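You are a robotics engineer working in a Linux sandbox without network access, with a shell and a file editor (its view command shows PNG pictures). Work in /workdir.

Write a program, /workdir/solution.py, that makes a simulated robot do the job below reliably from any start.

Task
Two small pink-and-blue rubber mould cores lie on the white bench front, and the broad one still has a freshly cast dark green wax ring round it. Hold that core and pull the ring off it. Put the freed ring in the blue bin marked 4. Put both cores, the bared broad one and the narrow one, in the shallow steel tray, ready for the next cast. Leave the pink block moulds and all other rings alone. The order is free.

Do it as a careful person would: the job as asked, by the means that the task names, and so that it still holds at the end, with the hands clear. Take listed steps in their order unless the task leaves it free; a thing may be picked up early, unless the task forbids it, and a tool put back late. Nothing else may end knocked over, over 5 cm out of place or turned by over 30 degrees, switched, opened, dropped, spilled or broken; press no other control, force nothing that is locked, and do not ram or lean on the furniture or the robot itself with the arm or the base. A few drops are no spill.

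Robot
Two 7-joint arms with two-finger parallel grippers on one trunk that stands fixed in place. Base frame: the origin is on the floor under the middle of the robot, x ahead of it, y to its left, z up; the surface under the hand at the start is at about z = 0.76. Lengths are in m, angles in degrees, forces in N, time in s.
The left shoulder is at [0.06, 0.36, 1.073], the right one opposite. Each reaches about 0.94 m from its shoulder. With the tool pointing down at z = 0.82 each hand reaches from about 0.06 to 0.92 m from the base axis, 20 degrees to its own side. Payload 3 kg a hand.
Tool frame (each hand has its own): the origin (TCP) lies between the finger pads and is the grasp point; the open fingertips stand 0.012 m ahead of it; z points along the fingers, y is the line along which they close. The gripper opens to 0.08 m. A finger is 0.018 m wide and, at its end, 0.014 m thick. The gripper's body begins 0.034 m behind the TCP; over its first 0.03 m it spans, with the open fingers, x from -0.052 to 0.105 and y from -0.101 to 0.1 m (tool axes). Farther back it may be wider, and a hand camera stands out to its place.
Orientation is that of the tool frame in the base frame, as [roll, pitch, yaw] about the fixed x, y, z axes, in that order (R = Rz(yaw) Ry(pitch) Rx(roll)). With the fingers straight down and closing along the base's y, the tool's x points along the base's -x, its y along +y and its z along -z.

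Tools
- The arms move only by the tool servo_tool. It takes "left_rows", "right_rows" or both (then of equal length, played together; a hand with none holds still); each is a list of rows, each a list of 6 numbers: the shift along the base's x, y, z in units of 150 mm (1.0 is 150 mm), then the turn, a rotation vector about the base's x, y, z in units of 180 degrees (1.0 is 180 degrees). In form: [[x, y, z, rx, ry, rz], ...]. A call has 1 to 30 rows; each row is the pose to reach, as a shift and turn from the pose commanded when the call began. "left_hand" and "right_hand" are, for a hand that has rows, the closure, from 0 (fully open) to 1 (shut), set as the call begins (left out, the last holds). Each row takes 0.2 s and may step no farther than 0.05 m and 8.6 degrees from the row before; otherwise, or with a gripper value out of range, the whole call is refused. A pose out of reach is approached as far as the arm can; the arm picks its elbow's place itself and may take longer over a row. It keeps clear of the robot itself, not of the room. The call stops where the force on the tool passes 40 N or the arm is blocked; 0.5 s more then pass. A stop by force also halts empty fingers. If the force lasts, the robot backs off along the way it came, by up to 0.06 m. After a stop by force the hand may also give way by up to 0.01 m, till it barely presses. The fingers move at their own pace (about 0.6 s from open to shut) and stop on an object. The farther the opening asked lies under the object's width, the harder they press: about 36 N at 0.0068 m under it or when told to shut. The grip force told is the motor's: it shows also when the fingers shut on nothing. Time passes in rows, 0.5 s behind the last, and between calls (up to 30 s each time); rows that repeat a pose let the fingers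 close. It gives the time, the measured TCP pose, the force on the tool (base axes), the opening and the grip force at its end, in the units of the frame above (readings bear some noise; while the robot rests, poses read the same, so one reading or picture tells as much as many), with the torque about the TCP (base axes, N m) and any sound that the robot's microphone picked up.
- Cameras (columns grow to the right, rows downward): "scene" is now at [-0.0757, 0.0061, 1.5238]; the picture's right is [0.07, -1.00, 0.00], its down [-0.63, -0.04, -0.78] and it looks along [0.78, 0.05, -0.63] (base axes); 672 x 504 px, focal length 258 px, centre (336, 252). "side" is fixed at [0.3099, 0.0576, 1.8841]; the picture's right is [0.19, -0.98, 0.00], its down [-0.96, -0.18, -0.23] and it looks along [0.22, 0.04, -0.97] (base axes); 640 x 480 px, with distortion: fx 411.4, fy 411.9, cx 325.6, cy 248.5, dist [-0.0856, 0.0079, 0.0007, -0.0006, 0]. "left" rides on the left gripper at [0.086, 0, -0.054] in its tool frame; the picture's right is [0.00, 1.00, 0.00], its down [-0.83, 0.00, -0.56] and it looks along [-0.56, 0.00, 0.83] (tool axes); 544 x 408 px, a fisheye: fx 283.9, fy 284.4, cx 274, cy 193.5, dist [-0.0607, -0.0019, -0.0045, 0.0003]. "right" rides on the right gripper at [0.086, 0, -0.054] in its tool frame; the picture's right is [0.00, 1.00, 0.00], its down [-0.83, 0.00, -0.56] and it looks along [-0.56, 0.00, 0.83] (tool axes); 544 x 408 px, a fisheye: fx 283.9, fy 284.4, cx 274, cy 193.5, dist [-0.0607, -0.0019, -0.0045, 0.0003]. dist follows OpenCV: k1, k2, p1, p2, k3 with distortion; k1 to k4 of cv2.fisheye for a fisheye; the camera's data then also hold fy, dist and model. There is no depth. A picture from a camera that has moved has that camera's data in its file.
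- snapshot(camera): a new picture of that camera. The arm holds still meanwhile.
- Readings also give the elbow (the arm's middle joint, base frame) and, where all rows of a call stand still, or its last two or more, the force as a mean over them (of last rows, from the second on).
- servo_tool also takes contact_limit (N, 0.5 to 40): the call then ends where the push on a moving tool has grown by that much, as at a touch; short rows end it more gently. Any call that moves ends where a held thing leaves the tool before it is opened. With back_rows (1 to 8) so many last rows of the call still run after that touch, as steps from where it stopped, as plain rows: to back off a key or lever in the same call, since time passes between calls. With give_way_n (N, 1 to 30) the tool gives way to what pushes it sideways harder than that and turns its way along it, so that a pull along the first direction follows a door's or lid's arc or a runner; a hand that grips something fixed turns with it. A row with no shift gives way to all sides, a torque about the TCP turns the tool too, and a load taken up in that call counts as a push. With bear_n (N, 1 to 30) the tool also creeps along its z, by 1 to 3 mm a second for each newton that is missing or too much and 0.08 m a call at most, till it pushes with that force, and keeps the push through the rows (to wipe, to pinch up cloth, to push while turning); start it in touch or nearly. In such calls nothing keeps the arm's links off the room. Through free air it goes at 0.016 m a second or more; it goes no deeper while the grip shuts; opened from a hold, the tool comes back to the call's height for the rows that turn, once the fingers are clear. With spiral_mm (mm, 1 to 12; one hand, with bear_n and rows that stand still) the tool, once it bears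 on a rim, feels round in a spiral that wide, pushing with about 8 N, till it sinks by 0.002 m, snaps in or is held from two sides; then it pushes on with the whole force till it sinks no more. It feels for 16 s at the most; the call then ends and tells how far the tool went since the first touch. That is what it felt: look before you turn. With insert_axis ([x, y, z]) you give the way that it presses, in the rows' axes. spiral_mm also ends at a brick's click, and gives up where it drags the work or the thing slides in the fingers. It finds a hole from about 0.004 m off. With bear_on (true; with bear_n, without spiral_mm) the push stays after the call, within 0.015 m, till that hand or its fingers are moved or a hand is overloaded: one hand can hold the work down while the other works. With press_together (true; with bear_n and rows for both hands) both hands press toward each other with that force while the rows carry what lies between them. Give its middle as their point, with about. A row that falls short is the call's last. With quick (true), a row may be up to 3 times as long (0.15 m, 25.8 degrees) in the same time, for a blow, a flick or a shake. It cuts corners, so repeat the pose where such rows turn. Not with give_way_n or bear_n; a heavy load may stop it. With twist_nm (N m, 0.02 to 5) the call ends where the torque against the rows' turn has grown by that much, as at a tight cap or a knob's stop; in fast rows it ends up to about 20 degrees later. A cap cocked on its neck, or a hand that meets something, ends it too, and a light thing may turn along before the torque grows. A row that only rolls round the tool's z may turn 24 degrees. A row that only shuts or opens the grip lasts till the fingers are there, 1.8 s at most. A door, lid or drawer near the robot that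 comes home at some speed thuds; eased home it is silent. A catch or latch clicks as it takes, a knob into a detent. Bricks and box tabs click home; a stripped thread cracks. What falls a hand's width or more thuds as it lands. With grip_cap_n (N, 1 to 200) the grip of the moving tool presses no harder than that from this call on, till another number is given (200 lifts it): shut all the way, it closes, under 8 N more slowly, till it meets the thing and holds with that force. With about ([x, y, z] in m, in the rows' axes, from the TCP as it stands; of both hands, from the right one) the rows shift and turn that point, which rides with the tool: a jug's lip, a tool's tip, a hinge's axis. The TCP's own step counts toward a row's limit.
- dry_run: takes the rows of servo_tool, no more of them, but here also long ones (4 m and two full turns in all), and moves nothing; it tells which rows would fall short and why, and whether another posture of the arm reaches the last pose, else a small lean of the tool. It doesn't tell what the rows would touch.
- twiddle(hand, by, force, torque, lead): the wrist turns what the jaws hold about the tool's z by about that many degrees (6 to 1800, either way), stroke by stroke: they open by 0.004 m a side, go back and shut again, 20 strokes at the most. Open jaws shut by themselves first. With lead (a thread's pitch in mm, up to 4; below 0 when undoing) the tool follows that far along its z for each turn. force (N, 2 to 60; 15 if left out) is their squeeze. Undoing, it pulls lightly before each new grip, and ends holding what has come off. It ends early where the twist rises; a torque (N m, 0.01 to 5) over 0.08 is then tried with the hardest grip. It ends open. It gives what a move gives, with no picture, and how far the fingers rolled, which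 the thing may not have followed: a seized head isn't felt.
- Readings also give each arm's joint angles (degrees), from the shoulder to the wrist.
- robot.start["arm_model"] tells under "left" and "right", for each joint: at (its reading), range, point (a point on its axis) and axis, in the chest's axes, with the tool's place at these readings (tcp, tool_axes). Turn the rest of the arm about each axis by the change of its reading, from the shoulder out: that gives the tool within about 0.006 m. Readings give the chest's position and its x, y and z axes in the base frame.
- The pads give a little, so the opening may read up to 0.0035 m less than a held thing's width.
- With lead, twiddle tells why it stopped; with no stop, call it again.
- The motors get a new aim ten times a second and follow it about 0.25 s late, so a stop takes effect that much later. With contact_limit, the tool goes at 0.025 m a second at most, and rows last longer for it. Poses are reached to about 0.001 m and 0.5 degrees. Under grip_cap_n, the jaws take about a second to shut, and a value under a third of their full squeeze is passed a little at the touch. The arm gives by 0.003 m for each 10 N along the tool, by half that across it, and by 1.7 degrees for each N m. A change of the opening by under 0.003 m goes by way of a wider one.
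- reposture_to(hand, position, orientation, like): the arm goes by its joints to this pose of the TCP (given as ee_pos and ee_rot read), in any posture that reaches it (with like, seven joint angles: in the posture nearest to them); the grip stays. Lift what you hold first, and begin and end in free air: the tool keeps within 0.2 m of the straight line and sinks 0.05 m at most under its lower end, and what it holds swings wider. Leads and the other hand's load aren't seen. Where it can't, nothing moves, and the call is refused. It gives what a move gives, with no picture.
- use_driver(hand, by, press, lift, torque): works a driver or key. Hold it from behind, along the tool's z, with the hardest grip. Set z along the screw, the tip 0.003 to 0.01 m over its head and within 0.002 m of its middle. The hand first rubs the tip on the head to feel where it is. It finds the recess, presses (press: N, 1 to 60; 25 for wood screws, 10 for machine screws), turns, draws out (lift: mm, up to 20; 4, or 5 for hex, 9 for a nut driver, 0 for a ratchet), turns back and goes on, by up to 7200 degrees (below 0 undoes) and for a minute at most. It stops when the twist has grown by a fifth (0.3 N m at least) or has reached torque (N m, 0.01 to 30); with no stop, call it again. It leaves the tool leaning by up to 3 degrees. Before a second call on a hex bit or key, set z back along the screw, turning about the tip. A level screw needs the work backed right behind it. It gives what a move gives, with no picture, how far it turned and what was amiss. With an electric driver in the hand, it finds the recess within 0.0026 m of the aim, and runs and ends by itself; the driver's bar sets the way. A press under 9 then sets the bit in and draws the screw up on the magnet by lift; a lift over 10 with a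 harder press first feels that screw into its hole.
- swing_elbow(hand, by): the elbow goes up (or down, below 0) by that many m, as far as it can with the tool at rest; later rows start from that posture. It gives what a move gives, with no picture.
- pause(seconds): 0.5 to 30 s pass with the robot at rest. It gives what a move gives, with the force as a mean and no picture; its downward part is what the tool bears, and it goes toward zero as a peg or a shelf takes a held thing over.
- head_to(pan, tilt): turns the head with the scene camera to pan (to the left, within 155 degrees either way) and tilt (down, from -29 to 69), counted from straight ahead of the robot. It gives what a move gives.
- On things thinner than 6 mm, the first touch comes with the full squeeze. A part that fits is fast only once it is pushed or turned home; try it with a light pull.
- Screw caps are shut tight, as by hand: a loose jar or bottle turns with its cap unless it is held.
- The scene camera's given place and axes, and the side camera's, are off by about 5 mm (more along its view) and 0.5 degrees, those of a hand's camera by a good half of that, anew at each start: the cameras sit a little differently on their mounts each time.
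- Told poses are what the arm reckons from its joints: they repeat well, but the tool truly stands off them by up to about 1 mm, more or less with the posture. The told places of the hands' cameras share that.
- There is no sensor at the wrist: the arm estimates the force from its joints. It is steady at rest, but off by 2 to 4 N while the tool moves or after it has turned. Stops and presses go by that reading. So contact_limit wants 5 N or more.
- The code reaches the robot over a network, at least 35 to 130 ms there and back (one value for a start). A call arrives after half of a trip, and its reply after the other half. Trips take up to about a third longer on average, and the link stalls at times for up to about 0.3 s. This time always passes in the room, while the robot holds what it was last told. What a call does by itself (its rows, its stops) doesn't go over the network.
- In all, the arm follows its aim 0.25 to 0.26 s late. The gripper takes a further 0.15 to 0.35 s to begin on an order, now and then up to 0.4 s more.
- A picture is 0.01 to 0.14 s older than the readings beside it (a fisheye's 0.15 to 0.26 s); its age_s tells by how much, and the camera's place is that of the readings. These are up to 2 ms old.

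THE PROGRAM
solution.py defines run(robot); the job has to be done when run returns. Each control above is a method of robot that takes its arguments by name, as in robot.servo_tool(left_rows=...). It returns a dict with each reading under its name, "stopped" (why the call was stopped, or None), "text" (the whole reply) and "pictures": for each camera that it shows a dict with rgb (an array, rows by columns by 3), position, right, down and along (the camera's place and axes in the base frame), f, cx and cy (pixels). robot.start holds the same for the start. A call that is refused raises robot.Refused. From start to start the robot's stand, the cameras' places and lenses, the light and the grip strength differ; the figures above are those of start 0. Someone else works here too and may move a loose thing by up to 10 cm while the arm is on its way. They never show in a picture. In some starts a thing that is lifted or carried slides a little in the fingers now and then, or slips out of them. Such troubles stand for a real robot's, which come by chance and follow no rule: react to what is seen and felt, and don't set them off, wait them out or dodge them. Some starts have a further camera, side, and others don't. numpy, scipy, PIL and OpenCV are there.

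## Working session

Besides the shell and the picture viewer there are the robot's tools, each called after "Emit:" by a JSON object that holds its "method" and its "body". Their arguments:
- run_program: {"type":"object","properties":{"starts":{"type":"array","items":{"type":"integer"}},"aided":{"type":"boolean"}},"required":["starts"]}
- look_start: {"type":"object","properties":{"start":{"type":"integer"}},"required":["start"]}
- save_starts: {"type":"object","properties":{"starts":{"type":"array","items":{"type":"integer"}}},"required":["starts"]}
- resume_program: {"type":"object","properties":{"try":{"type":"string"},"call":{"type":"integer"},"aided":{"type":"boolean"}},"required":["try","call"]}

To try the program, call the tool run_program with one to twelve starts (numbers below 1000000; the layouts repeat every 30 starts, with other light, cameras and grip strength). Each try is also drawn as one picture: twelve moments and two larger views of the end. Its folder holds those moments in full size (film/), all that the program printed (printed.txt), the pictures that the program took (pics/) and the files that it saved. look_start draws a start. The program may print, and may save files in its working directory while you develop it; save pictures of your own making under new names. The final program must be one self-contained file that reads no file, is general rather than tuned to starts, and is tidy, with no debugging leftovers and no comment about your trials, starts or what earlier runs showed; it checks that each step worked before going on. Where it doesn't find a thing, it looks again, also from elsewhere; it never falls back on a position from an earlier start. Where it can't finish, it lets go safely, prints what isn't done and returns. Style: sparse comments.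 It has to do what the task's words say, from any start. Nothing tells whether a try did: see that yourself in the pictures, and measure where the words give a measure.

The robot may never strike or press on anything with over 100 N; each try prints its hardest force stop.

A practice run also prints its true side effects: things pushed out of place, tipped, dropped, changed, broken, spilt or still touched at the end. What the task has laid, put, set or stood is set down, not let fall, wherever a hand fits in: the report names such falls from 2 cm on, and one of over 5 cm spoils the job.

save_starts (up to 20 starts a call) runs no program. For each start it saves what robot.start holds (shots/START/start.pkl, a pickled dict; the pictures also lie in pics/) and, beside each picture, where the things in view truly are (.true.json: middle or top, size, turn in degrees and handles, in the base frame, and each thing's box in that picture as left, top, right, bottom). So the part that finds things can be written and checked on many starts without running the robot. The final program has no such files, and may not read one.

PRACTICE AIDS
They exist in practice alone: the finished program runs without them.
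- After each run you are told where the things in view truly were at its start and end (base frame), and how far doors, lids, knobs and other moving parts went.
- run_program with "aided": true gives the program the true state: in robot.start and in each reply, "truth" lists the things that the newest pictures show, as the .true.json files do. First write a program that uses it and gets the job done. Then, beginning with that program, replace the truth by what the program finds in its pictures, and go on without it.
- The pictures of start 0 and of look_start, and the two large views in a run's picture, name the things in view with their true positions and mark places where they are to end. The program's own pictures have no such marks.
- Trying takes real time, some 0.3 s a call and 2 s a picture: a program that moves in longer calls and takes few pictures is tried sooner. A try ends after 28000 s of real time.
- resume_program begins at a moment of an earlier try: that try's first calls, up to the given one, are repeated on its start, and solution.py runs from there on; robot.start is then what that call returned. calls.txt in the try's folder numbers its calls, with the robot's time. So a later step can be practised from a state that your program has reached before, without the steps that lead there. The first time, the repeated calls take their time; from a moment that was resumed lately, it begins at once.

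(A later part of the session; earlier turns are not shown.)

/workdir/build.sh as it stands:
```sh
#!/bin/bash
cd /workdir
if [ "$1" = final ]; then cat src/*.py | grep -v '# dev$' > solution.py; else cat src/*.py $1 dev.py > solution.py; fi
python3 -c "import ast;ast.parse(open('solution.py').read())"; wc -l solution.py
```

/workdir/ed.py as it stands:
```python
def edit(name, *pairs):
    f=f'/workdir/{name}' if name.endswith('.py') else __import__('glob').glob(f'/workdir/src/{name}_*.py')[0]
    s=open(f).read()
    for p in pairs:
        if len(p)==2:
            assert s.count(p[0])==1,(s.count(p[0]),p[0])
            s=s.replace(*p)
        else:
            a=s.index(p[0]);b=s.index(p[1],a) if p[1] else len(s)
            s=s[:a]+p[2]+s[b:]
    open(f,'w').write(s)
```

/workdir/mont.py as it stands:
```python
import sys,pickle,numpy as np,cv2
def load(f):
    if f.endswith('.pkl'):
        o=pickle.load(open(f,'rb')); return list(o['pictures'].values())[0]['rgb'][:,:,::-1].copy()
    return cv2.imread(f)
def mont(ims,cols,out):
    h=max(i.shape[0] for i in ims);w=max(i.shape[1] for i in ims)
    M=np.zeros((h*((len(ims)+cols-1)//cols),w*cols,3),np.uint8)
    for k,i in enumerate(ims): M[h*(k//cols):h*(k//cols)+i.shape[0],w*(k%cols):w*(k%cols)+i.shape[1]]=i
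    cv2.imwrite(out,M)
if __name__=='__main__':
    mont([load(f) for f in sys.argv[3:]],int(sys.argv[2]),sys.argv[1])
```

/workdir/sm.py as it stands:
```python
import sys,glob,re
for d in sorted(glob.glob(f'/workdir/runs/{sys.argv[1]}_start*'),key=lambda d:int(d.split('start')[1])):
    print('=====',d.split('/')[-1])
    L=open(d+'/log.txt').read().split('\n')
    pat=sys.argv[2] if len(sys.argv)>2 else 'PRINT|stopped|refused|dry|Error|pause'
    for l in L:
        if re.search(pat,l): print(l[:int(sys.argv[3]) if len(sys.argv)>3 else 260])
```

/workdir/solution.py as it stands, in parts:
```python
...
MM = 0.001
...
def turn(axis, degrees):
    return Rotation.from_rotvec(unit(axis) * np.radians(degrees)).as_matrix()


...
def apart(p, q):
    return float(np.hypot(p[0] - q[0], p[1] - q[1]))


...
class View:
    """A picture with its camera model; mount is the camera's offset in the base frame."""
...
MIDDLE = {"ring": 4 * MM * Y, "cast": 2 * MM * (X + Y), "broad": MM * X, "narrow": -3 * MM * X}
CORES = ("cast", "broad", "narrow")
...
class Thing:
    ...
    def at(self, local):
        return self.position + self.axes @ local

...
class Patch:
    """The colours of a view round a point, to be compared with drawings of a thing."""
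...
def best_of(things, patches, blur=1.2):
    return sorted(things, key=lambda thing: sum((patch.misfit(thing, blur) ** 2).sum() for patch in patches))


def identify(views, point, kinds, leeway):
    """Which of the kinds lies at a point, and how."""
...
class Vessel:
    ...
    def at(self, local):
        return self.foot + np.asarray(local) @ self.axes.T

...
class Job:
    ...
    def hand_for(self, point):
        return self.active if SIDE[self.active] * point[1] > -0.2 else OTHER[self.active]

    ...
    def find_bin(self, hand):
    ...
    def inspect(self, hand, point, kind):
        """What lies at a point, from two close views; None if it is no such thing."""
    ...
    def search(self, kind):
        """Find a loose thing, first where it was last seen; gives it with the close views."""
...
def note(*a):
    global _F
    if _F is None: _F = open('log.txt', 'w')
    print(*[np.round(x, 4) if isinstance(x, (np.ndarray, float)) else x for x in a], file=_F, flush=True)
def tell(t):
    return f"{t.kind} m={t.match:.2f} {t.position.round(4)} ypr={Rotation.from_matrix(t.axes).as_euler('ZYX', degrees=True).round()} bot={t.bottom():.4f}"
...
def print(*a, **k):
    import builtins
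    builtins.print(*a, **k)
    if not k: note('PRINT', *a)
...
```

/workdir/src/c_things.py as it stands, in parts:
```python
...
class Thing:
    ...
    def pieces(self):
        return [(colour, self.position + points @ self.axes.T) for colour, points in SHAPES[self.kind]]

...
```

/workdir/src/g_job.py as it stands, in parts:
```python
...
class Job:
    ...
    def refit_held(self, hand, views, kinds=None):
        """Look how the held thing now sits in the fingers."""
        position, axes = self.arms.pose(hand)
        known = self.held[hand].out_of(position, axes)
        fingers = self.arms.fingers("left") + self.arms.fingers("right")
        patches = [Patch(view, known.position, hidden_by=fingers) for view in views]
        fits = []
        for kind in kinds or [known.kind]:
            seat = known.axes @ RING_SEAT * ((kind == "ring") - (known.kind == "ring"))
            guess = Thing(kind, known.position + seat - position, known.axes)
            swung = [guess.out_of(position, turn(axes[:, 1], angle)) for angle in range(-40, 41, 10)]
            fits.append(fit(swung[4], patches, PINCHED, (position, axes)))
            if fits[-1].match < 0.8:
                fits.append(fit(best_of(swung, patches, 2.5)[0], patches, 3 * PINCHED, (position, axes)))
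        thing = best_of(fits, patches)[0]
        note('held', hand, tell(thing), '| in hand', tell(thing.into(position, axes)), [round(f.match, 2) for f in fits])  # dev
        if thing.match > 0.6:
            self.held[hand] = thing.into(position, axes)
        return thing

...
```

```bash
cd /workdir && python3 sm.py 011 'FAULT|STEP|PRINT|glance|inspect|grasps|again|TOUCH|stopped' 170 | head -70
```

```text
===== 011_start100
FAULTS [(48, 'right', 0.3, 0.008)] /workdir/runs/011_start100
STEP cast fetch cast
glance narrow m=0.93 [ 0.4608 -0.0734  0.7661] ypr=[11. -1. 90.] bot=0.7590
glance cast m=0.96 [0.3989 0.0101 0.7654] ypr=[ 22. -16.  -0.] bot=0.7558
inspect 2 [0.3967 0.0084 0.7678] cast m=0.95 [0.3986 0.0088 0.768 ] ypr=[ 22. -18.   1.] bot=0.7580
grasps [(0.1, 'right'), (1.3, 'right'), (5.4, 'left'), (5.4, 'left')] 0.0099
again cast m=0.93 [0.3982 0.0083 0.7693] ypr=[ 23. -18.   0.] bot=0.7593
again cast m=0.94 [0.3986 0.0085 0.769 ] ypr=[ 23. -18.   0.] bot=0.7590
STEP cast pull_ring right
  FAULT right [0.3897, 0.0046, 0.8297] 0.0 None
PRINT Setback: the core with the ring slipped out of the right hand.
STEP cast fetch cast
glance narrow m=0.80 [0.3969 0.0088 0.7691] ypr=[ 53. -85.  73.] bot=0.7526
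inspect 2 [0.3965 0.0085 0.7679] cast m=0.95 [0.3983 0.0089 0.7682] ypr=[ 23. -17.   1.] bot=0.7583
grasps [(0.0, 'right'), (1.3, 'right'), (4.7, 'left'), (5.4, 'left')] 0.0135
again cast m=0.94 [0.398  0.0083 0.7691] ypr=[ 23. -17.  -0.] bot=0.7593
again cast m=0.95 [0.3985 0.0085 0.769 ] ypr=[ 23. -17.   0.] bot=0.7591
STEP cast pull_ring right
STEP ring bin_ring left
bin again [ 0.7806 -0.008   0.8609] -9.6963 0.4295
STEP broad tray_core right
STEP narrow fetch narrow
glance narrow m=0.71 [ 0.4603 -0.073   0.7662] ypr=[ 8. -0. 90.] bot=0.7592
inspect 2 [ 0.4578 -0.0744  0.7658] narrow m=0.96 [ 0.4619 -0.0738  0.7651] ypr=[11. -5.  1.] bot=0.7585
grasps [(0.0, 'right'), (1.1, 'left'), (1.3, 'right'), (1.5, 'right')] 0.0108
again narrow m=0.85 [ 0.4608 -0.0739  0.7662] ypr=[10. -5.  1.] bot=0.7595
again narrow m=0.99 [ 0.4624 -0.0739  0.766 ] ypr=[11. -5.  1.] bot=0.7594
STEP narrow tray_core right
PRINT Done.
===== 011_start101
FAULTS [(49, 'right', 0.3, 0.008)] /workdir/runs/011_start101
STEP cast fetch cast
glance cast m=0.95 [ 0.4494 -0.0927  0.7654] ypr=[ 22. -17.  -0.] bot=0.7557
inspect 2 [ 0.4458 -0.092   0.7682] cast m=0.98 [ 0.4474 -0.0917  0.7688] ypr=[ 22. -17.  -2.] bot=0.7589
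grasps [(0.0, 'right'), (1.3, 'right'), (5.1, 'left'), (5.4, 'left')] 0.0135
again cast m=0.97 [ 0.4474 -0.0921  0.7693] ypr=[ 22. -17.  -1.] bot=0.7595
again cast m=0.97 [ 0.4477 -0.0921  0.7693] ypr=[ 21. -17.  -1.] bot=0.7595
STEP cast pull_ring right
  FAULT right [0.4441, -0.1043, 0.9099] 0.0 None
PRINT Setback: the core with the ring slipped out of the right hand.
STEP cast fetch cast
glance cast m=0.97 [ 0.4481 -0.0814  0.7654] ypr=[ 40. -16.  -0.] bot=0.7559
inspect 2 [ 0.445  -0.0833  0.768 ] cast m=0.98 [ 0.4463 -0.0826  0.7686] ypr=[ 38. -16.  -4.] bot=0.7589
grasps [(0.0, 'right'), (1.3, 'right'), (4.8, 'left'), (5.0, 'left')] 0.0132
again cast m=0.97 [ 0.4464 -0.083   0.7691] ypr=[ 38. -16.  -5.] bot=0.7592
again cast m=0.97 [ 0.4472 -0.0829  0.769 ] ypr=[ 38. -16.  -5.] bot=0.7592
STEP cast pull_ring right
STEP ring bin_ring left
bin again [ 0.8272 -0.1076  0.8597] -10.0223 0.4358
STEP broad tray_core right
STEP narrow fetch narrow
glance narrow m=0.99 [ 0.5106 -0.1738  0.7666] ypr=[8. 0. 0.] bot=0.7610
inspect 2 [ 0.5071 -0.175   0.7664] narrow m=1.00 [ 0.5109 -0.1744  0.7663] ypr=[11. -3. -0.] bot=0.7602
grasps [(0.0, 'right'), (1.1, 'left'), (1.3, 'right'), (1.3, 'right')] 0.0111
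again narrow m=0.99 [ 0.511  -0.1743  0.7661] ypr=[10. -3. -0.] bot=0.7600
again narrow m=0.99 [ 0.5113 -0.1743  0.766 ] ypr=[11. -3. -0.] bot=0.7599
STEP narrow tray_core right
PRINT Done.
```

Emit:
{"method": "run_program", "body": {"starts": [102,103,104,105], "aided": true}}

```text
start 102: the program ran to its end; ended at 344 s after 262 calls; force stops 0; side effects: none; picture: runs/012_start102/film.png
truly, at the start (base frame, m): broad mould core middle [0.498, -0.042, 0.769], turned 22.0 degrees; freshly cast wax ring middle [0.502, -0.026, 0.772], turned 22.0 degrees; parts bin marked four top [0.88, -0.059, 0.864], turned -100.0 degrees; steel ring tray top [0.49, 0.17, 0.763], turned -90.0 degrees; narrow mould core middle [0.562, -0.124, 0.766], turned -79.0 degrees; emergency stop middle [0.705, -0.487, 1.057], slid to 0.0 (shut 0.0, open 0.007); back key middle [0.786, -0.397, 0.989], slid to -0.0 (shut 0.0, open 0.002); fan key middle [0.766, -0.419, 0.989], slid to -0.0 (shut 0.0, open 0.002); stop key middle [0.806, -0.375, 0.989], slid to -0.0 (shut 0.0, open 0.002); heat key middle [0.747, -0.441, 0.989], slid to -0.0 (shut 0.0, open 0.002); start key middle [0.826, -0.353, 0.989], slid to -0.0 (shut 0.0, open 0.002); time plus key middle [0.782, -0.393, 0.963], slid to -0.0 (shut 0.0, open 0.002); time minus key middle [0.762, -0.415, 0.963], slid to -0.0 (shut 0.0, open 0.002); temp minus key middle [0.802, -0.371, 0.963], slid to -0.0 (shut 0.0, open 0.002); zero key middle [0.742, -0.437, 0.963], slid to -0.0 (shut 0.0, open 0.002); temp plus key middle [0.821, -0.349, 0.963], slid to -0.0 (shut 0.0, open 0.002)
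truly, at the end (base frame, m): broad mould core middle [0.55, -0.102, 0.769], turned 126.0 degrees; freshly cast wax ring middle [0.543, -0.117, 0.772], turned 126.0 degrees; parts bin marked four top [0.88, -0.059, 0.864], turned -100.0 degrees; steel ring tray top [0.49, 0.17, 0.763], turned -90.0 degrees; narrow mould core middle [0.563, -0.126, 0.766], turned -74.0 degrees; sample case lid middle [0.474, 0.605, 0.789], turned to -0.0 degrees (shut 0.0, open 105.0); emergency stop middle [0.705, -0.487, 1.057], slid to 0.0 (shut 0.0, open 0.007); sample case middle [0.475, 0.605, 0.773], turned -90.0 degrees; power switch middle [0.695, -0.478, 0.964], turned to 90.0 degrees (shut 0.0, open 90.0); work card middle [0.545, 0.436, 0.76], its own corners [[0.534, 0.526, 0.76], [0.464, 0.395, 0.761], [0.557, 0.346, 0.76], [0.627, 0.476, 0.76]], 100% lying open; wax ring middle [0.619, 0.525, 0.776], turned -87.0 degrees; ring mould middle [0.608, 0.525, 0.77], turned -87.0 degrees; heat key middle [0.747, -0.441, 0.989], slid to -0.0 (shut 0.0, open 0.002); zero key middle [0.742, -0.437, 0.963], slid to -0.0 (shut 0.0, open 0.002); mould top middle [0.595, 0.583, 0.769], turned -79.0 degrees; talc pouch middle [0.524, -0.246, 0.778]
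truly, parts that move: emergency stop slides from 0 (shut) to 7 (open) mm: 0 at the start, 0 to 0 on the way, 0 at the end; back key slides from 0 (shut) to 2 (open) mm: -0 at the start, -0 to -0 on the way, -0 at the end; fan key slides from 0 (shut) to 2 (open) mm: -0 at the start, -0 to -0 on the way, -0 at the end; stop key slides from 0 (shut) to 2 (open) mm: -0 at the start, -0 to -0 on the way, -0 at the end; heat key slides from 0 (shut) to 2 (open) mm: -0 at the start, -0 to -0 on the way, -0 at the end; start key slides from 0 (shut) to 2 (open) mm: -0 at the start, -0 to -0 on the way, -0 at the end; time plus key slides from 0 (shut) to 2 (open) mm: -0 at the start, -0 to -0 on the way, -0 at the end; time minus key slides from 0 (shut) to 2 (open) mm: -0 at the start, -0 to -0 on the way, -0 at the end
Setback: the core with the ring slipped out of the right hand.
Setback: the core with the ring was not found.
Setback: the core with the ring was not found.
Setback: the narrow core was not found.
Setback: the narrow core was not found.
Setback: the left arm fell short.
Not done: the ring is still on the broad core, and neither is put away; the narrow core is not in the tray.

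start 103: the program ran to its end; ended at 237 s after 165 calls; force stops 0; side effects: freshly cast wax ring was let fall 3 cm into its place; picture: runs/012_start103/film.png
truly, at the start (base frame, m): broad mould core middle [0.448, 0.008, 0.769], turned 22.0 degrees; freshly cast wax ring middle [0.452, 0.024, 0.772], turned 22.0 degrees; parts bin marked four top [0.83, -0.008, 0.864], turned -100.0 degrees; steel ring tray top [0.44, 0.22, 0.763], turned -90.0 degrees; narrow mould core middle [0.512, -0.074, 0.766], turned -79.0 degrees; emergency stop middle [0.655, -0.437, 1.057], slid to 0.0 (shut 0.0, open 0.007); back key middle [0.736, -0.347, 0.989], slid to -0.0 (shut 0.0, open 0.002); fan key middle [0.717, -0.368, 0.989], slid to -0.0 (shut 0.0, open 0.002); stop key middle [0.756, -0.325, 0.989], slid to -0.0 (shut 0.0, open 0.002); heat key middle [0.697, -0.39, 0.989], slid to -0.0 (shut 0.0, open 0.002); start key middle [0.776, -0.303, 0.989], slid to -0.0 (shut 0.0, open 0.002); time plus key middle [0.732, -0.343, 0.963], slid to -0.0 (shut 0.0, open 0.002); time minus key middle [0.712, -0.365, 0.963], slid to -0.0 (shut 0.0, open 0.002); temp minus key middle [0.752, -0.321, 0.963], slid to -0.0 (shut 0.0, open 0.002); zero key middle [0.693, -0.387, 0.963], slid to -0.0 (shut 0.0, open 0.002); temp plus key middle [0.771, -0.299, 0.963], slid to -0.0 (shut 0.0, open 0.002)
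truly, at the end (base frame, m): broad mould core middle [0.438, 0.198, 0.769], turned 179.0 degrees; freshly cast wax ring middle [0.768, 0.0, 0.877], turned 115.0 degrees; parts bin marked four top [0.83, -0.008, 0.864], turned -100.0 degrees; steel ring tray top [0.44, 0.22, 0.763], turned -90.0 degrees; narrow mould core middle [0.431, 0.253, 0.769], turned -90.0 degrees; emergency stop middle [0.655, -0.437, 1.057], slid to 0.0 (shut 0.0, open 0.007); power switch middle [0.645, -0.428, 0.964], turned to 90.0 degrees (shut 0.0, open 90.0); sample case lid middle [0.424, 0.655, 0.789], turned to -0.0 degrees (shut 0.0, open 105.0); work card middle [0.495, 0.486, 0.76], its own corners [[0.484, 0.576, 0.76], [0.414, 0.445, 0.761], [0.507, 0.396, 0.76], [0.576, 0.527, 0.76]], 100% lying open; sample case middle [0.425, 0.655, 0.773], turned -90.0 degrees; heat key middle [0.697, -0.39, 0.989], slid to -0.0 (shut 0.0, open 0.002); zero key middle [0.693, -0.387, 0.963], slid to -0.0 (shut 0.0, open 0.002); wax ring middle [0.569, 0.576, 0.776], turned -87.0 degrees; ring mould middle [0.557, 0.575, 0.77], turned -87.0 degrees; fan key middle [0.717, -0.368, 0.989], slid to -0.0 (shut 0.0, open 0.002); time minus key middle [0.712, -0.365, 0.963], slid to -0.0 (shut 0.0, open 0.002)
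truly, parts that move: emergency stop slides from 0 (shut) to 7 (open) mm: 0 at the start, 0 to 0 on the way, 0 at the end; back key slides from 0 (shut) to 2 (open) mm: -0 at the start, -0 to -0 on the way, -0 at the end; fan key slides from 0 (shut) to 2 (open) mm: -0 at the start, -0 to -0 on the way, -0 at the end; stop key slides from 0 (shut) to 2 (open) mm: -0 at the start, -0 to -0 on the way, -0 at the end; heat key slides from 0 (shut) to 2 (open) mm: -0 at the start, -0 to -0 on the way, -0 at the end; start key slides from 0 (shut) to 2 (open) mm: -0 at the start, -0 to -0 on the way, -0 at the end; time plus key slides from 0 (shut) to 2 (open) mm: -0 at the start, -0 to -0 on the way, -0 at the end; time minus key slides from 0 (shut) to 2 (open) mm: -0 at the start, -0 to -0 on the way, -0 at the end
Done.

start 104: the program ran to its end; ended at 223 s after 170 calls; force stops 0; side effects: none; picture: runs/012_start104/film.png
truly, at the start (base frame, m): broad mould core middle [0.448, -0.042, 0.769], turned 22.0 degrees; freshly cast wax ring middle [0.452, -0.026, 0.772], turned 22.0 degrees; parts bin marked four top [0.83, -0.059, 0.864], turned -100.0 degrees; steel ring tray top [0.44, 0.17, 0.763], turned -90.0 degrees; narrow mould core middle [0.512, -0.124, 0.766], turned -79.0 degrees; emergency stop middle [0.655, -0.487, 1.057], slid to 0.0 (shut 0.0, open 0.007); fan key middle [0.716, -0.419, 0.989], slid to -0.0 (shut 0.0, open 0.002); heat key middle [0.697, -0.441, 0.989], slid to -0.0 (shut 0.0, open 0.002); back key middle [0.736, -0.397, 0.989], slid to -0.0 (shut 0.0, open 0.002); stop key middle [0.756, -0.375, 0.989], slid to -0.0 (shut 0.0, open 0.002); start key middle [0.776, -0.353, 0.989], slid to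 -0.0 (shut 0.0, open 0.002); time minus key middle [0.712, -0.415, 0.963], slid to -0.0 (shut 0.0, open 0.002); zero key middle [0.692, -0.437, 0.963], slid to -0.0 (shut 0.0, open 0.002); time plus key middle [0.732, -0.393, 0.963], slid to -0.0 (shut 0.0, open 0.002); power switch middle [0.645, -0.478, 0.964], turned to 90.0 degrees (shut 0.0, open 90.0); mould top middle [0.567, 0.138, 0.786], turned -91.0 degrees
truly, at the end (base frame, m): broad mould core middle [0.439, 0.144, 0.769], turned 180.0 degrees; freshly cast wax ring middle [0.763, -0.065, 0.874], turned 100.0 degrees; parts bin marked four top [0.83, -0.059, 0.864], turned -100.0 degrees; steel ring tray top [0.44, 0.17, 0.763], turned -90.0 degrees; narrow mould core middle [0.435, 0.191, 0.769], turned -91.0 degrees; emergency stop middle [0.655, -0.487, 1.057], slid to 0.0 (shut 0.0, open 0.007); power switch middle [0.645, -0.478, 0.964], turned to 90.0 degrees (shut 0.0, open 90.0); sample case lid middle [0.424, 0.605, 0.789], turned to -0.0 degrees (shut 0.0, open 105.0); sample case middle [0.425, 0.605, 0.773], turned -90.0 degrees; work card middle [0.495, 0.436, 0.76], its own corners [[0.484, 0.526, 0.76], [0.414, 0.395, 0.761], [0.507, 0.346, 0.76], [0.577, 0.476, 0.76]], 100% lying open; heat key middle [0.697, -0.441, 0.989], slid to -0.0 (shut 0.0, open 0.002); zero key middle [0.692, -0.437, 0.963], slid to -0.0 (shut 0.0, open 0.002); wax ring middle [0.569, 0.525, 0.776], turned -87.0 degrees; ring mould middle [0.558, 0.525, 0.77], turned -87.0 degrees; fan key middle [0.716, -0.419, 0.989], slid to -0.0 (shut 0.0, open 0.002); mould top middle [0.545, 0.583, 0.769], turned -79.0 degrees
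truly, parts that move: emergency stop slides from 0 (shut) to 7 (open) mm: 0 at the start, 0 to 0 on the way, 0 at the end; fan key slides from 0 (shut) to 2 (open) mm: -0 at the start, -0 to -0 on the way, -0 at the end; heat key slides from 0 (shut) to 2 (open) mm: -0 at the start, -0 to -0 on the way, -0 at the end; back key slides from 0 (shut) to 2 (open) mm: -0 at the start, -0 to -0 on the way, -0 at the end; stop key slides from 0 (shut) to 2 (open) mm: -0 at the start, -0 to -0 on the way, -0 at the end; start key slides from 0 (shut) to 2 (open) mm: -0 at the start, -0 to -0 on the way, -0 at the end; time minus key slides from 0 (shut) to 2 (open) mm: -0 at the start, -0 to -0 on the way, -0 at the end; zero key slides from 0 (shut) to 2 (open) mm: -0 at the start, -0 to -0 on the way, -0 at the end
Setback: the wax ring slipped out of the left hand.
Done.

start 105: the program ran to its end; ended at 228 s after 165 calls; force stops 0; side effects: none; picture: runs/012_start105/film.png
truly, at the start (base frame, m): broad mould core middle [0.398, 0.008, 0.769], turned 22.0 degrees; freshly cast wax ring middle [0.402, 0.024, 0.772], turned 22.0 degrees; parts bin marked four top [0.78, -0.008, 0.864], turned -100.0 degrees; steel ring tray top [0.39, 0.22, 0.763], turned -90.0 degrees; narrow mould core middle [0.462, -0.074, 0.766], turned -79.0 degrees; emergency stop middle [0.605, -0.437, 1.057], slid to 0.0 (shut 0.0, open 0.007); back key middle [0.686, -0.347, 0.989], slid to -0.0 (shut 0.0, open 0.002); fan key middle [0.667, -0.368, 0.989], slid to -0.0 (shut 0.0, open 0.002); stop key middle [0.706, -0.325, 0.989], slid to -0.0 (shut 0.0, open 0.002); heat key middle [0.647, -0.39, 0.989], slid to -0.0 (shut 0.0, open 0.002); start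 key middle [0.726, -0.303, 0.989], slid to -0.0 (shut 0.0, open 0.002); time plus key middle [0.682, -0.343, 0.963], slid to -0.0 (shut 0.0, open 0.002); time minus key middle [0.662, -0.365, 0.963], slid to -0.0 (shut 0.0, open 0.002); temp minus key middle [0.702, -0.321, 0.963], slid to -0.0 (shut 0.0, open 0.002); zero key middle [0.643, -0.387, 0.963], slid to -0.0 (shut 0.0, open 0.002); temp plus key middle [0.721, -0.299, 0.963], slid to -0.0 (shut 0.0, open 0.002)
truly, at the end (base frame, m): broad mould core middle [0.383, 0.199, 0.769], turned 179.0 degrees; freshly cast wax ring middle [0.709, -0.007, 0.868], turned -174.0 degrees; parts bin marked four top [0.78, -0.008, 0.864], turned -100.0 degrees; steel ring tray top [0.39, 0.22, 0.763], turned -90.0 degrees; narrow mould core middle [0.384, 0.246, 0.769], turned -91.0 degrees; emergency stop middle [0.605, -0.437, 1.057], slid to 0.0 (shut 0.0, open 0.007); power switch middle [0.595, -0.428, 0.964], turned to 90.0 degrees (shut 0.0, open 90.0); heat key middle [0.647, -0.39, 0.989], slid to -0.0 (shut 0.0, open 0.002); zero key middle [0.643, -0.387, 0.963], slid to -0.0 (shut 0.0, open 0.002); work card middle [0.445, 0.486, 0.76], its own corners [[0.434, 0.576, 0.76], [0.364, 0.445, 0.761], [0.457, 0.396, 0.76], [0.526, 0.527, 0.76]], 100% lying open; sample case lid middle [0.374, 0.655, 0.789], turned to -0.0 degrees (shut 0.0, open 105.0); fan key middle [0.667, -0.368, 0.989], slid to -0.0 (shut 0.0, open 0.002); time minus key middle [0.662, -0.365, 0.963], slid to -0.0 (shut 0.0, open 0.002); sample case middle [0.375, 0.655, 0.773], turned -90.0 degrees; wax ring middle [0.519, 0.576, 0.776], turned -87.0 degrees; ring mould middle [0.507, 0.575, 0.77], turned -87.0 degrees
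truly, parts that move: emergency stop slides from 0 (shut) to 7 (open) mm: 0 at the start, 0 to 0 on the way, 0 at the end; back key slides from 0 (shut) to 2 (open) mm: -0 at the start, -0 to -0 on the way, -0 at the end; fan key slides from 0 (shut) to 2 (open) mm: -0 at the start, -0 to -0 on the way, -0 at the end; stop key slides from 0 (shut) to 2 (open) mm: -0 at the start, -0 to -0 on the way, -0 at the end; heat key slides from 0 (shut) to 2 (open) mm: -0 at the start, -0 to -0 on the way, -0 at the end; start key slides from 0 (shut) to 2 (open) mm: -0 at the start, -0 to -0 on the way, -0 at the end; time plus key slides from 0 (shut) to 2 (open) mm: -0 at the start, -0 to -0 on the way, -0 at the end; time minus key slides from 0 (shut) to 2 (open) mm: -0 at the start, -0 to -0 on the way, -0 at the end
Setback: the broad core slipped out of the right hand.
Done.
```

```bash
cd /workdir && grep -n -E 'FAULT|STEP|PRINT|glance|inspect|grasps|stopped|snap' runs/012_start102/log.txt | cut -c1-150 | sed -n 22,60p; grep -B6 'fell short' runs/012_start102/log.txt | cut -c1-200; awk '/FAULT left/{f=1} /STEP narrow/{f=0} f' runs/012_start103/log.txt | awk '/STEP ring fetch/{f=1} f' | grep -v snap | sed -e 's/ q \[[^]]*\]//' | cut -c1-190
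```

```text
65:  #55 snap left
67:  FAULT right [0.5003, -0.082, 0.9096] 0.0 None
72:  #58 snap right
73:  #60 snap left
79:PRINT Setback: the core with the ring slipped out of the right hand.
80:STEP cast fetch cast
83:  #68 snap right
84:glance narrow m=0.79 [ 0.5547 -0.1197  0.7656] ypr=[97. -1.  0.] bot=0.7598
86:  #71 snap right
88:  #74 snap right
89:inspect 2 [ 0.5544 -0.1127  0.765 ] broad m=0.73 [ 0.5548 -0.1179  0.7672] ypr=[96.  5. 15.] bot=0.7592
91:  #77 snap right
93:  #80 snap right
95:  #83 snap right
97:  #86 snap right
99:  #89 snap right
101:  #92 snap right
103:  #95 snap right
105:  #98 snap right
107:  #101 snap right
110:  #105 snap left
112:  #108 snap left
114:  #111 snap left
115:PRINT Setback: the core with the ring was not found.
116:STEP cast fetch cast
118:  #114 snap left
119:glance narrow m=0.78 [ 0.5551 -0.1195  0.7657] ypr=[95.  1.  1.] bot=0.7599
121:  #117 snap left
123:  #120 snap left
124:inspect 2 [ 0.5552 -0.1124  0.7649] broad m=0.72 [ 0.555  -0.1174  0.7667] ypr=[95.  5. 99.] bot=0.7565
126:  #123 snap left
128:  #126 snap left
130:  #129 snap left
133:  #133 snap right
135:  #136 snap right
137:  #139 snap right
139:  #142 snap right
141:  #145 snap right
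143:  #148 snap right
  #253 servo l 12 t 333.3 [0.43, -0.0498, 0.885] [-180, 0, -180] F [0.9, 2.2, 1.3] w 0.08 0.08 q [163, -41, -113, 124, -51, 51, 81] 
  #255 snap left
glance broad m=0.83 [ 0.5514 -0.1013  0.7653] ypr=[-40.   2.   0.] bot=0.7597
  #256 servo l 5 t 336.8 [0.5782, -0.0697, 0.8494] [-180, 0, -180] F [-2.1, 1.9, 3.0] w 0.08 0.08 q [164, -91, -91, 92, -91, 88, 76] 
  #258 snap left
  #259 servo l 4 t 338.9 [0.5782, -0.0699, 0.8499] [-180, 0, -180] F [-2.5, 1.4, 2.7] w 0.08 0.08 q [164, -91, -91, 93, -91, 88, 76] 
PRINT Setback: the left arm fell short.
STEP ring fetch ring
  #91 servo r 8 t 130.4 [0.4446, -0.028, 0.8846] [-180, 0, -180] F [0.2, 0.5, 0.6] w 0.0299 0.08 
glance ring m=0.60 [ 0.4864 -0.0595  0.7655] ypr=[ -9.  89. 167.] bot=0.7611
  #94 servo r 3 t 133.2 [0.5108, -0.0226, 0.8497] [180, 0, -180] F [-0.7, -1.0, 1.2] w 0.0299 0.08 
  #97 servo r 4 t 135.9 [0.5106, -0.1037, 0.85] [-180, 0, 180] F [-0.5, -0.4, 0.1] w 0.0299 0.08 
inspect 2 [ 0.4869 -0.0618  0.7652] ring m=0.81 [ 0.487  -0.0587  0.7641] ypr=[  17.   78. -170.] bot=0.7594
grasps [(4.7, 'right'), (5.9, 'right'), (6.2, 'right'), (6.5, 'right')] 0.0018
  #101 servo r 14 t 141.9 [0.4869, -0.0589, 0.8477] [-180, 0, -82] F [-0.4, -0.2, 2.0] w 0.0299 0.04 
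again ring m=0.89 [ 0.4877 -0.0587  0.7645] ypr=[  26.   79. -161.] bot=0.7601
  #104 servo r 5 t 144.9 [0.4878, -0.0586, 0.7955] [-180, 0, -82] F [0.5, 0.4, 1.2] w 0.0299 0.04 
again ring m=0.87 [ 0.4874 -0.0586  0.7646] ypr=[  32.   79. -156.] bot=0.7597
  #107 servo r 11 t 149.2 [0.4872, -0.0585, 0.773] [-180, 0, -82] F [-1.1, -1.3, 1.6] w 0.0299 0.04 
  #108 servo r 1 t 150.6 [0.4872, -0.0582, 0.7727] [180, 0, -82] F [-0.5, -2.0, 1.0] w 0.0299 0.0225 
  #109 servo r 5 t 152.2 [0.4868, -0.0585, 0.8026] [180, 0, -82] F [-1.9, -0.5, 0.0] w 0.0299 0.0225 
      T freshly cast wax ring [0.489, -0.072, 0.794] -172.0 4 [0.787, 0.802]
held right ring m=0.92 [ 0.4859 -0.0587  0.7948] ypr=[  64.   82. -124.] bot=0.7883 | in hand ring m=0.92 [0.0001 0.0008 0.0077] ypr=[-144.  -82.   54.] bot=0.0020 [0.92]
STEP ring bin_ring right
  #112 servo r 19 t 158.1 [0.6618, 0.0221, 0.9766] [180, 30, 170] F [-0.2, -1.5, -1.1] w 0.0299 0.0225 
      T freshly cast wax ring [0.654, 0.023, 0.963] 81.0 33 [0.943, 0.982]
bin again [ 0.8291 -0.0098  0.8622] -10.2654 0.4516
held right ring m=0.86 [0.6656 0.0213 0.9693] ypr=[-16.  54. -95.] bot=0.9445 | in hand ring m=0.86 [0.0003 0.     0.0083] ypr=[-149.  -83.   59.] bot=0.0027 [0.86]
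  #116 servo r 6 t 166.5 [0.6961, 0.0156, 0.9721] [-148, 47, -147] F [-0.3, -1.3, -0.6] w 0.0299 0.0225 
      T freshly cast wax ring [0.695, 0.009, 0.957] 101.0 56 [0.93, 0.985]
  #117 servo r 16 t 170.4 [0.7651, 0.0027, 0.9625] [-148, 47, -147] F [0.9, -0.4, -1.1] w 0.0299 0.0225 
      T freshly cast wax ring [0.763, -0.004, 0.948] 100.0 56 [0.921, 0.975]
  #118 servo r 10 t 173.0 [0.7654, 0.0027, 0.9286] [-148, 47, -147] F [0.1, 0.4, 2.7] w 0.0299 0.0225 
      T freshly cast wax ring [0.764, -0.004, 0.914] 100.0 56 [0.886, 0.941]
  #119 servo r 10 t 175.7 [0.7648, 0.0029, 0.921] [-148, 47, -148] F [-0.2, -0.6, -1.5] w 0.0299 0.0225 
      T freshly cast wax ring [0.763, -0.004, 0.906] 100.0 56 [0.879, 0.933]
  #120 servo r 1 t 176.7 [0.7648, 0.0029, 0.921] [-148, 47, -148] F [0.2, -1.0, -1.3] w 0.0299 0.0315 
      T freshly cast wax ring [0.768, 0.0, 0.877] 115.0 7 [0.869, 0.886]
  #121 servo r 2 t 177.8 [0.7647, 0.003, 0.921] [-148, 47, -148] F [-0.1, -0.2, -0.3] w 0.0299 0.0315 
  #122 servo r 9 t 180.2 [0.6963, 0.0154, 0.9817] [-148, 47, -147] F [-1.2, 0.1, 0.6] w 0.0299 0.0315 
  #123 servo r 7 t 182.2 [0.7623, -0.0382, 1.0611] [180, 20, 169] F [0.8, 0.8, -0.3] w 0.0299 0.0796 
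new wax 26 904 786 [-0.069  -0.0057  0.008 ]
  #126 servo r 6 t 185.4 [0.6126, 0.0317, 1.031] [180, 0, -180] F [-1.5, 0.2, 0.3] w 0.0299 0.0796 
```

```bash
cd /workdir && grep -E 'servo l|repos l' runs/012_start102/log.txt | sed -e 's/ F .* q / q /' | cut -c1-150 | tail -42 | head -36;  python3 mont.py v/a.png 3 runs/012_start102/p068.pkl runs/012_start102/p071.pkl runs/012_start102/p074.pkl runs/012_start103/p093.pkl runs/012_start103/p096.pkl runs/012_start103/p114.pkl; awk '/FAULT left/{f=1} /STEP narrow/{f=0} f' runs/012_start104/log.txt | grep -E "FAULT|T fresh|glance|inspect|grasps|again|held|wax" | cut -c1-170
```

```text
  #56 servo l 3 t 81.6 [0.5198, -0.0327, 0.9512] [177, 67, 85] q [137, -63, -100, 133, 30, 7, -110] 
  #61 servo l 1 t 85.2 [0.5199, -0.0325, 0.9513] [177, 67, 85] q [137, -63, -100, 133, 30, 7, -110] 
  #62 servo l 3 t 86.5 [0.5211, 0.0129, 0.9712] [177, 67, 85] q [128, -60, -97, 137, 29, 12, -108] 
  #64 repos l 0 t 92.3 [0.5208, 0.0427, 0.9601] [-180, 0, 180] q [13, 11, 22, 123, -5, 47, 38] 
  #65 servo l 15 t 96.0 [0.3302, 0.4798, 1.0997] [180, 0, 180] q [-10, -50, -12, 156, -9, 73, -15] 
  #103 servo l 8 t 141.8 [0.4304, 0.3703, 0.8856] [180, 0, -180] q [1, -8, -3, 162, -1, 27, -1] 
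  #106 servo l 4 t 144.4 [0.5493, 0.3696, 0.8847] [180, 0, -180] q [2, 8, -3, 140, 1, 32, -1] 
  #109 servo l 5 t 147.2 [0.4191, 0.3739, 0.8846] [180, 0, -180] q [1, -10, -3, 164, -1, 26, -1] 
  #112 servo l 13 t 151.7 [0.4806, -0.0821, 0.8851] [-180, 0, 180] q [30, 26, 17, 114, -11, 42, 53] 
  #115 servo l 4 t 155.1 [0.5784, -0.0716, 0.8498] [-180, 0, 180] q [28, 39, 14, 98, -12, 45, 47] 
  #118 servo l 4 t 157.8 [0.5781, -0.1516, 0.85] [-180, 0, 180] q [34, 48, 14, 81, -12, 53, 51] 
  #121 servo l 6 t 162.5 [0.4306, -0.0499, 0.885] [-180, 0, -180] q [30, 18, 17, 127, -9, 37, 54] 
  #124 servo l 4 t 165.1 [0.5497, -0.0498, 0.8846] [180, 0, -180] q [27, 30, 14, 107, -10, 44, 46] 
  #127 servo l 7 t 168.6 [0.3103, -0.0502, 0.8859] [180, 0, -180] q [36, 8, 22, 141, -6, 32, 63] 
  #130 servo l 17 t 173.8 [0.3297, 0.4792, 1.0997] [-180, 0, -180] q [3, -53, -22, 156, -18, 76, -6] 
  #150 servo l 8 t 200.6 [0.4295, 0.3698, 0.885] [180, 0, 180] q [19, -9, -22, 162, -8, 27, 4] 
  #153 servo l 5 t 203.5 [0.55, 0.37, 0.885] [180, 0, -180] q [20, 9, -21, 139, 6, 32, -5] 
  #156 servo l 5 t 206.3 [0.4191, 0.3746, 0.8854] [-180, 0, 180] q [18, -11, -22, 163, -8, 27, 3] 
  #159 servo l 12 t 210.6 [0.4294, -0.0504, 0.8844] [180, 0, -180] q [47, 17, 1, 127, -1, 36, 49] 
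  #162 servo l 5 t 214.1 [0.5776, -0.0706, 0.8504] [180, 0, 180] q [40, 38, 0, 98, 0, 45, 40] 
  #165 servo l 3 t 216.5 [0.5778, -0.151, 0.8498] [-180, 0, -180] q [44, 47, 1, 81, 0, 52, 45] 
  #168 servo l 6 t 221.0 [0.4299, -0.05, 0.885] [180, 0, -180] q [46, 17, 2, 127, -1, 36, 49] 
  #171 servo l 4 t 223.7 [0.5501, -0.0502, 0.8846] [180, 0, -180] q [40, 29, 0, 107, 0, 44, 40] 
  #174 servo l 7 t 226.9 [0.3094, -0.0501, 0.8849] [180, 0, -180] q [52, 7, 7, 141, -2, 32, 60] 
  #177 servo l 17 t 232.3 [0.3301, 0.48, 1.1002] [-180, 0, 180] q [16, -58, -32, 154, -27, 80, 2] 
  #197 servo l 8 t 262.3 [0.4302, 0.3696, 0.8849] [-180, 0, 180] q [40, -11, -45, 161, -17, 28, 10] 
  #200 servo l 2 t 264.5 [0.4194, 0.374, 0.885] [-180, 0, -180] q [37, -13, -44, 163, -20, 28, 12] 
  #203 servo l 5 t 267.5 [0.55, 0.3704, 0.8851] [180, 0, 180] q [43, 12, -43, 139, 14, 34, -12] 
  #206 servo l 12 t 271.9 [0.4298, -0.0503, 0.8848] [-180, 0, -180] q [75, 19, -26, 127, 14, 37, 38] 
  #209 servo l 5 t 275.4 [0.5772, -0.0692, 0.8502] [-180, 0, -180] q [60, 40, -24, 98, 21, 46, 27] 
  #212 servo l 4 t 278.1 [0.5773, -0.1497, 0.8493] [-180, 0, -180] q [61, 49, -21, 81, 20, 54, 34] 
  #215 servo l 6 t 282.4 [0.4301, -0.0505, 0.8848] [180, 0, -180] q [76, 19, -27, 126, 14, 38, 38] 
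  #218 servo l 5 t 285.3 [0.5502, -0.0497, 0.8855] [180, 0, 180] q [64, 32, -27, 106, 19, 46, 28] 
  #221 servo l 7 t 288.5 [0.3097, -0.0503, 0.8848] [-180, 0, 180] q [84, 8, -24, 141, 6, 32, 54] 
  #224 servo l 17 t 293.8 [0.3299, 0.4793, 1.0994] [-180, 0, -180] q [35, -71, -43, 153, -40, 91, 17] 
  #244 servo l 8 t 323.9 [0.43, 0.3704, 0.8854] [180, 0, -180] q [71, -36, -82, 157, -56, 44, 38] 
  FAULT left [0.5954, -0.013, 0.9698] 0.0 None
      T freshly cast wax ring [0.562, -0.028, 0.764] 90.0 3 [0.757, 0.771]
PRINT Setback: the wax ring slipped out of the left hand.
held right broad m=0.92 [0.4399 0.1438 0.8192] ypr=[ 1. -8.  4.] bot=0.8114 | in hand broad m=0.92 [-0.0113 -0.0002  0.0035] ypr=[ 179.    8. -176.] bot=-0.0040 [0.92]
glance ring m=0.27 [ 0.6028 -0.0324  0.7659] ypr=[-12.  86. 149.] bot=0.7612
glance ring m=0.66 [ 0.6189 -0.0694  0.7617] ypr=[61.  0. 88.] bot=0.7484
inspect 2 [ 0.6199 -0.0699  0.7553] ring m=0.66 [ 0.6238 -0.0699  0.7487] ypr=[-90.  -1. -26.] bot=0.7293
glance ring m=0.95 [ 0.5742 -0.0281  0.7657] ypr=[ 10.  88. -81.] bot=0.7617
inspect 2 [ 0.5685 -0.0284  0.7649] ring m=0.91 [ 0.5742 -0.0283  0.7653] ypr=[ 13.  84. -77.] bot=0.7597
grasps [(4.3, 'right'), (5.1, 'right'), (5.2, 'left'), (5.4, 'right')] 0.0041
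again ring m=0.92 [ 0.5744 -0.0281  0.7653] ypr=[  5.  83. -85.] bot=0.7587
again ring m=0.97 [ 0.5744 -0.0286  0.7653] ypr=[  3.  83. -87.] bot=0.7585
      T freshly cast wax ring [0.569, -0.028, 0.793] 90.0 4 [0.786, 0.801]
held right ring m=0.95 [ 0.5826 -0.029   0.7934] ypr=[ -2.  84. -92.] bot=0.7874 | in hand ring m=0.95 [-0.0009 -0.0001  0.0101] ypr=[-179.  -69.   89.] bot=0.0013 [0.95]
      T freshly cast wax ring [0.657, -0.029, 0.959] 78.0 48 [0.935, 0.983]
bin again [ 0.8308 -0.0599  0.8611] -9.6788 0.4135
held right ring m=0.74 [ 0.6713 -0.0317  0.9685] ypr=[-11.  29. -90.] bot=0.9326 | in hand ring m=0.74 [-0.0048 -0.0004  0.0127] ypr=[-179.  -59.   89.] bot=0.0022 [0.74,
      T freshly cast wax ring [0.683, -0.054, 0.948] 86.0 63 [0.92, 0.976]
      T freshly cast wax ring [0.753, -0.067, 0.938] 85.0 64 [0.91, 0.966]
      T freshly cast wax ring [0.752, -0.066, 0.905] 85.0 64 [0.877, 0.933]
      T freshly cast wax ring [0.753, -0.066, 0.896] 85.0 64 [0.868, 0.924]
      T freshly cast wax ring [0.763, -0.065, 0.874] 100.0 19 [0.86, 0.889]
new wax 30 909 844 [-0.0624 -0.0195  0.008 ]
```

View /workdir/v/a.png

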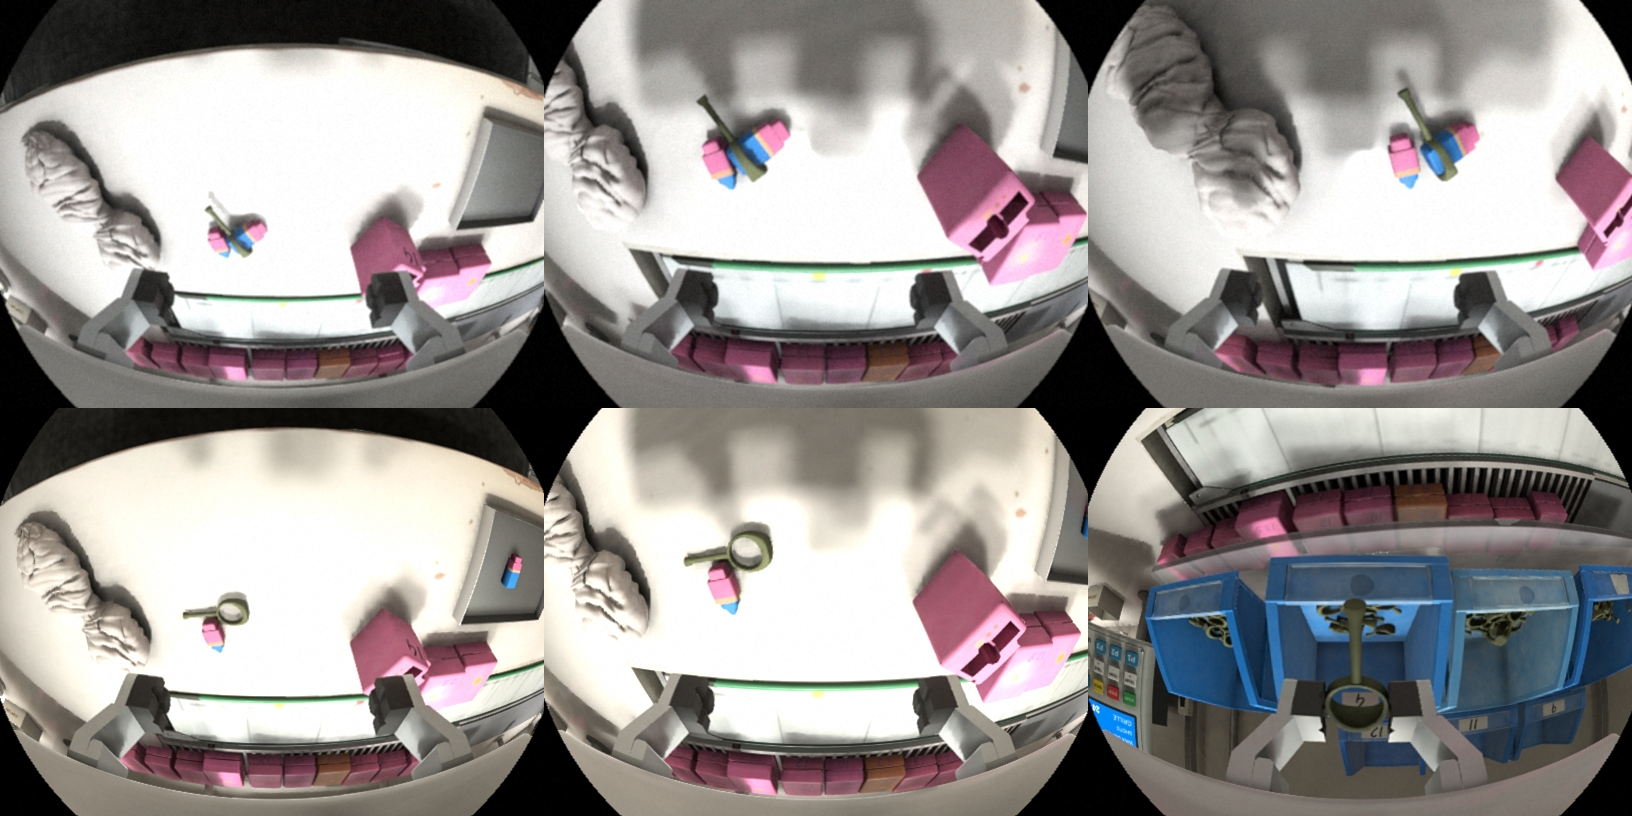

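```bash
cd /workdir && cat > e7.py <<'EOF'
from ed import edit
edit('c',
 ('''def sightings(view''','''def things_at(views, point, kinds, leeway):
    """What lies at a point: one thing or, where one doesn't account for the colours, several that touch."""
    first = identify(views, point, kinds, leeway)
    if first.match > 0.85 and apart(first.at(MIDDLE[first.kind]), point) < 7 * MM:
        return [first]
    others = [identify(views, point + turn(Z, angle) @ X * 14 * MM, kinds, leeway) for angle in range(0, 360, 60)]
    things = []
    for thing in best_of([first] + others, [Patch(view, point, 60 * MM) for view in views]):
        if thing.match > 0.75 and all(apart(thing.position, other.position) > 12 * MM for other in things):
            things.append(thing)
    return things


def sightings(view'''))
edit('e',('> (70, 70, 100)','> (35, 25, 25)'))
edit('g',
 ('self.todo = ["cast", "narrow"]','self.todo = ["narrow", "cast"]'),
 ('''"""What lies at a point, from two close views; None if it is no such thing."""''','''"""The things that lie at a point, and the two close views that show them."""'''),
 ('            return None, views\n','            return [], views\n'),
 ('        thing = identify([view for view, _ in lines]','    def search','''        things = things_at([view for view, _ in lines], point, ["ring"] if kind == "ring" else CORES, leeway)
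        note('inspect', len(lines), point, *map(tell, things))  # dev
        return things, views

'''),
 ('''                if glance.match < 0.3 or glance.match > 0.9 and (glance.kind == "narrow") != (kind == "narrow"):
''','''                alone = glance.match > 0.9 and apart(glance.position, point) < 7 * MM
                if glance.match < 0.3 or alone and (glance.kind == "narrow") != (kind == "narrow"):
'''),
 ('''                thing, views = self.inspect(self.hand_for(point), point, kind)
                if thing is not None:
''','''                things, views = self.inspect(self.hand_for(point), point, kind)
                for thing in things:
'''),
 ('''        if kind == "cast" and self.bin is None:
            self.find_bin("right")
''','''        if kind == "cast" and self.bin is None:
            self.find_bin(self.active)
'''),
 ('''                self.tray = found
                break
''','''                self.tray = found
                break
        self.find_bin("right")
'''))
EOF
python3 e7.py && ./build.sh && cat > tv.py <<'EOF'
import re,numpy as np,geo,pickle
import solution as S
S.note=lambda *a:None
CA=np.array([[0,1,0],[-0.8268,0,-0.5625],[-0.5625,0,0.8268]])
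def arr(s): return np.array([float(x) for x in s.replace(',',' ').split()])
def view(d,n):
    L=open(d+'/log.txt').read()
    o=pickle.load(open(d+'/p%03d.pkl'%n,'rb')); (h,p),=o['pictures'].items()
    m=arr(re.search(r'mount %s \[(.*?)\]'%h,L)[1]); v=S.View(p)
    return S.View(p,v.axes.T@CA@m)
EOF
python3 - <<'EOF'
from tv import *
import time
for a,b in ((71,74),(117,120)):
    V=[view('runs/012_start102',n) for n in (a,b)]
    t=time.time()
    for th in S.things_at(V,np.array([0.5544,-0.1127,0.765]),S.CORES,S.LYING_ANYWHERE): print(S.tell(th))
    print(time.time()-t)
EOF
```

```text
1366 solution.py
cast m=0.92 [ 0.5494 -0.1025  0.769 ] ypr=[ -59.  -19. -179.] bot=0.7587
narrow m=0.92 [ 0.5621 -0.1271  0.767 ] ypr=[16. -6. 78.] bot=0.7582
7.591113090515137
cast m=0.92 [ 0.5501 -0.1022  0.769 ] ypr=[ -59.  -19. -179.] bot=0.7587
broad m=0.86 [ 0.5637 -0.1266  0.7634] ypr=[13. 27. 83.] bot=0.7491
7.543688774108887
```

```bash
cd /workdir && sed -i 's/hidden_by/among/g' src/*.py && python3 - <<'EOF'
from ed import edit
edit('c',
 ('''"""The colours of a view round a point, to be compared with drawings of a thing."""''','''"""The colours of a view round a point, to be compared with drawings of a thing among other, known pieces."""'''),
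 ('def identify(views, point, kinds, leeway):','def identify(views, point, kinds, leeway, among=()):'),
 ('''    patches = [Patch(view, point) for view in views]

    def guesses''','''    patches = [Patch(view, point, among=among) for view in views]

    def guesses'''),
 ('def things_at(','def sightings(','''def things_at(views, point, kinds, leeway):
    """What lies at a point: one thing or, where one doesn't account for the colours, two that touch."""
    first = identify(views, point, kinds, leeway)
    if first.match > 0.85 and apart(first.at(MIDDLE[first.kind]), point) < 7 * MM:
        return [first]
    around = [identify(views, point + turn(Z, angle) @ X * 14 * MM, kinds, leeway) for angle in range(0, 360, 60)]
    best, *rest = best_of([first] + around, [Patch(view, point, 60 * MM) for view in views])
    beside = [other.position for other in rest if apart(other.position, best.position) > 12 * MM and other.match > 0.75]
    things = [best] + [identify(views, place, kinds, leeway, best.pieces()) for place in beside[:1]]
    return [thing for thing in things if thing.match > 0.75]


'''))
EOF
./build.sh; python3 - <<'EOF'
from tv import *
import time
for a,b in ((71,74),(117,120)):
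    V=[view('runs/012_start102',n) for n in (a,b)]
    for th in S.things_at(V,np.array([0.5544,-0.1127,0.765]),S.CORES,S.LYING_ANYWHERE): print(S.tell(th))
EOF
```

```text
1365 solution.py
cast m=0.92 [ 0.5494 -0.1025  0.769 ] ypr=[ -59.  -19. -179.] bot=0.7587
narrow m=0.98 [ 0.5626 -0.1268  0.7659] ypr=[16. -1. -1.] bot=0.7600
cast m=0.92 [ 0.5501 -0.1022  0.769 ] ypr=[ -59.  -19. -179.] bot=0.7587
narrow m=0.97 [ 0.5635 -0.1265  0.7656] ypr=[16. -6. -1.] bot=0.7589
```

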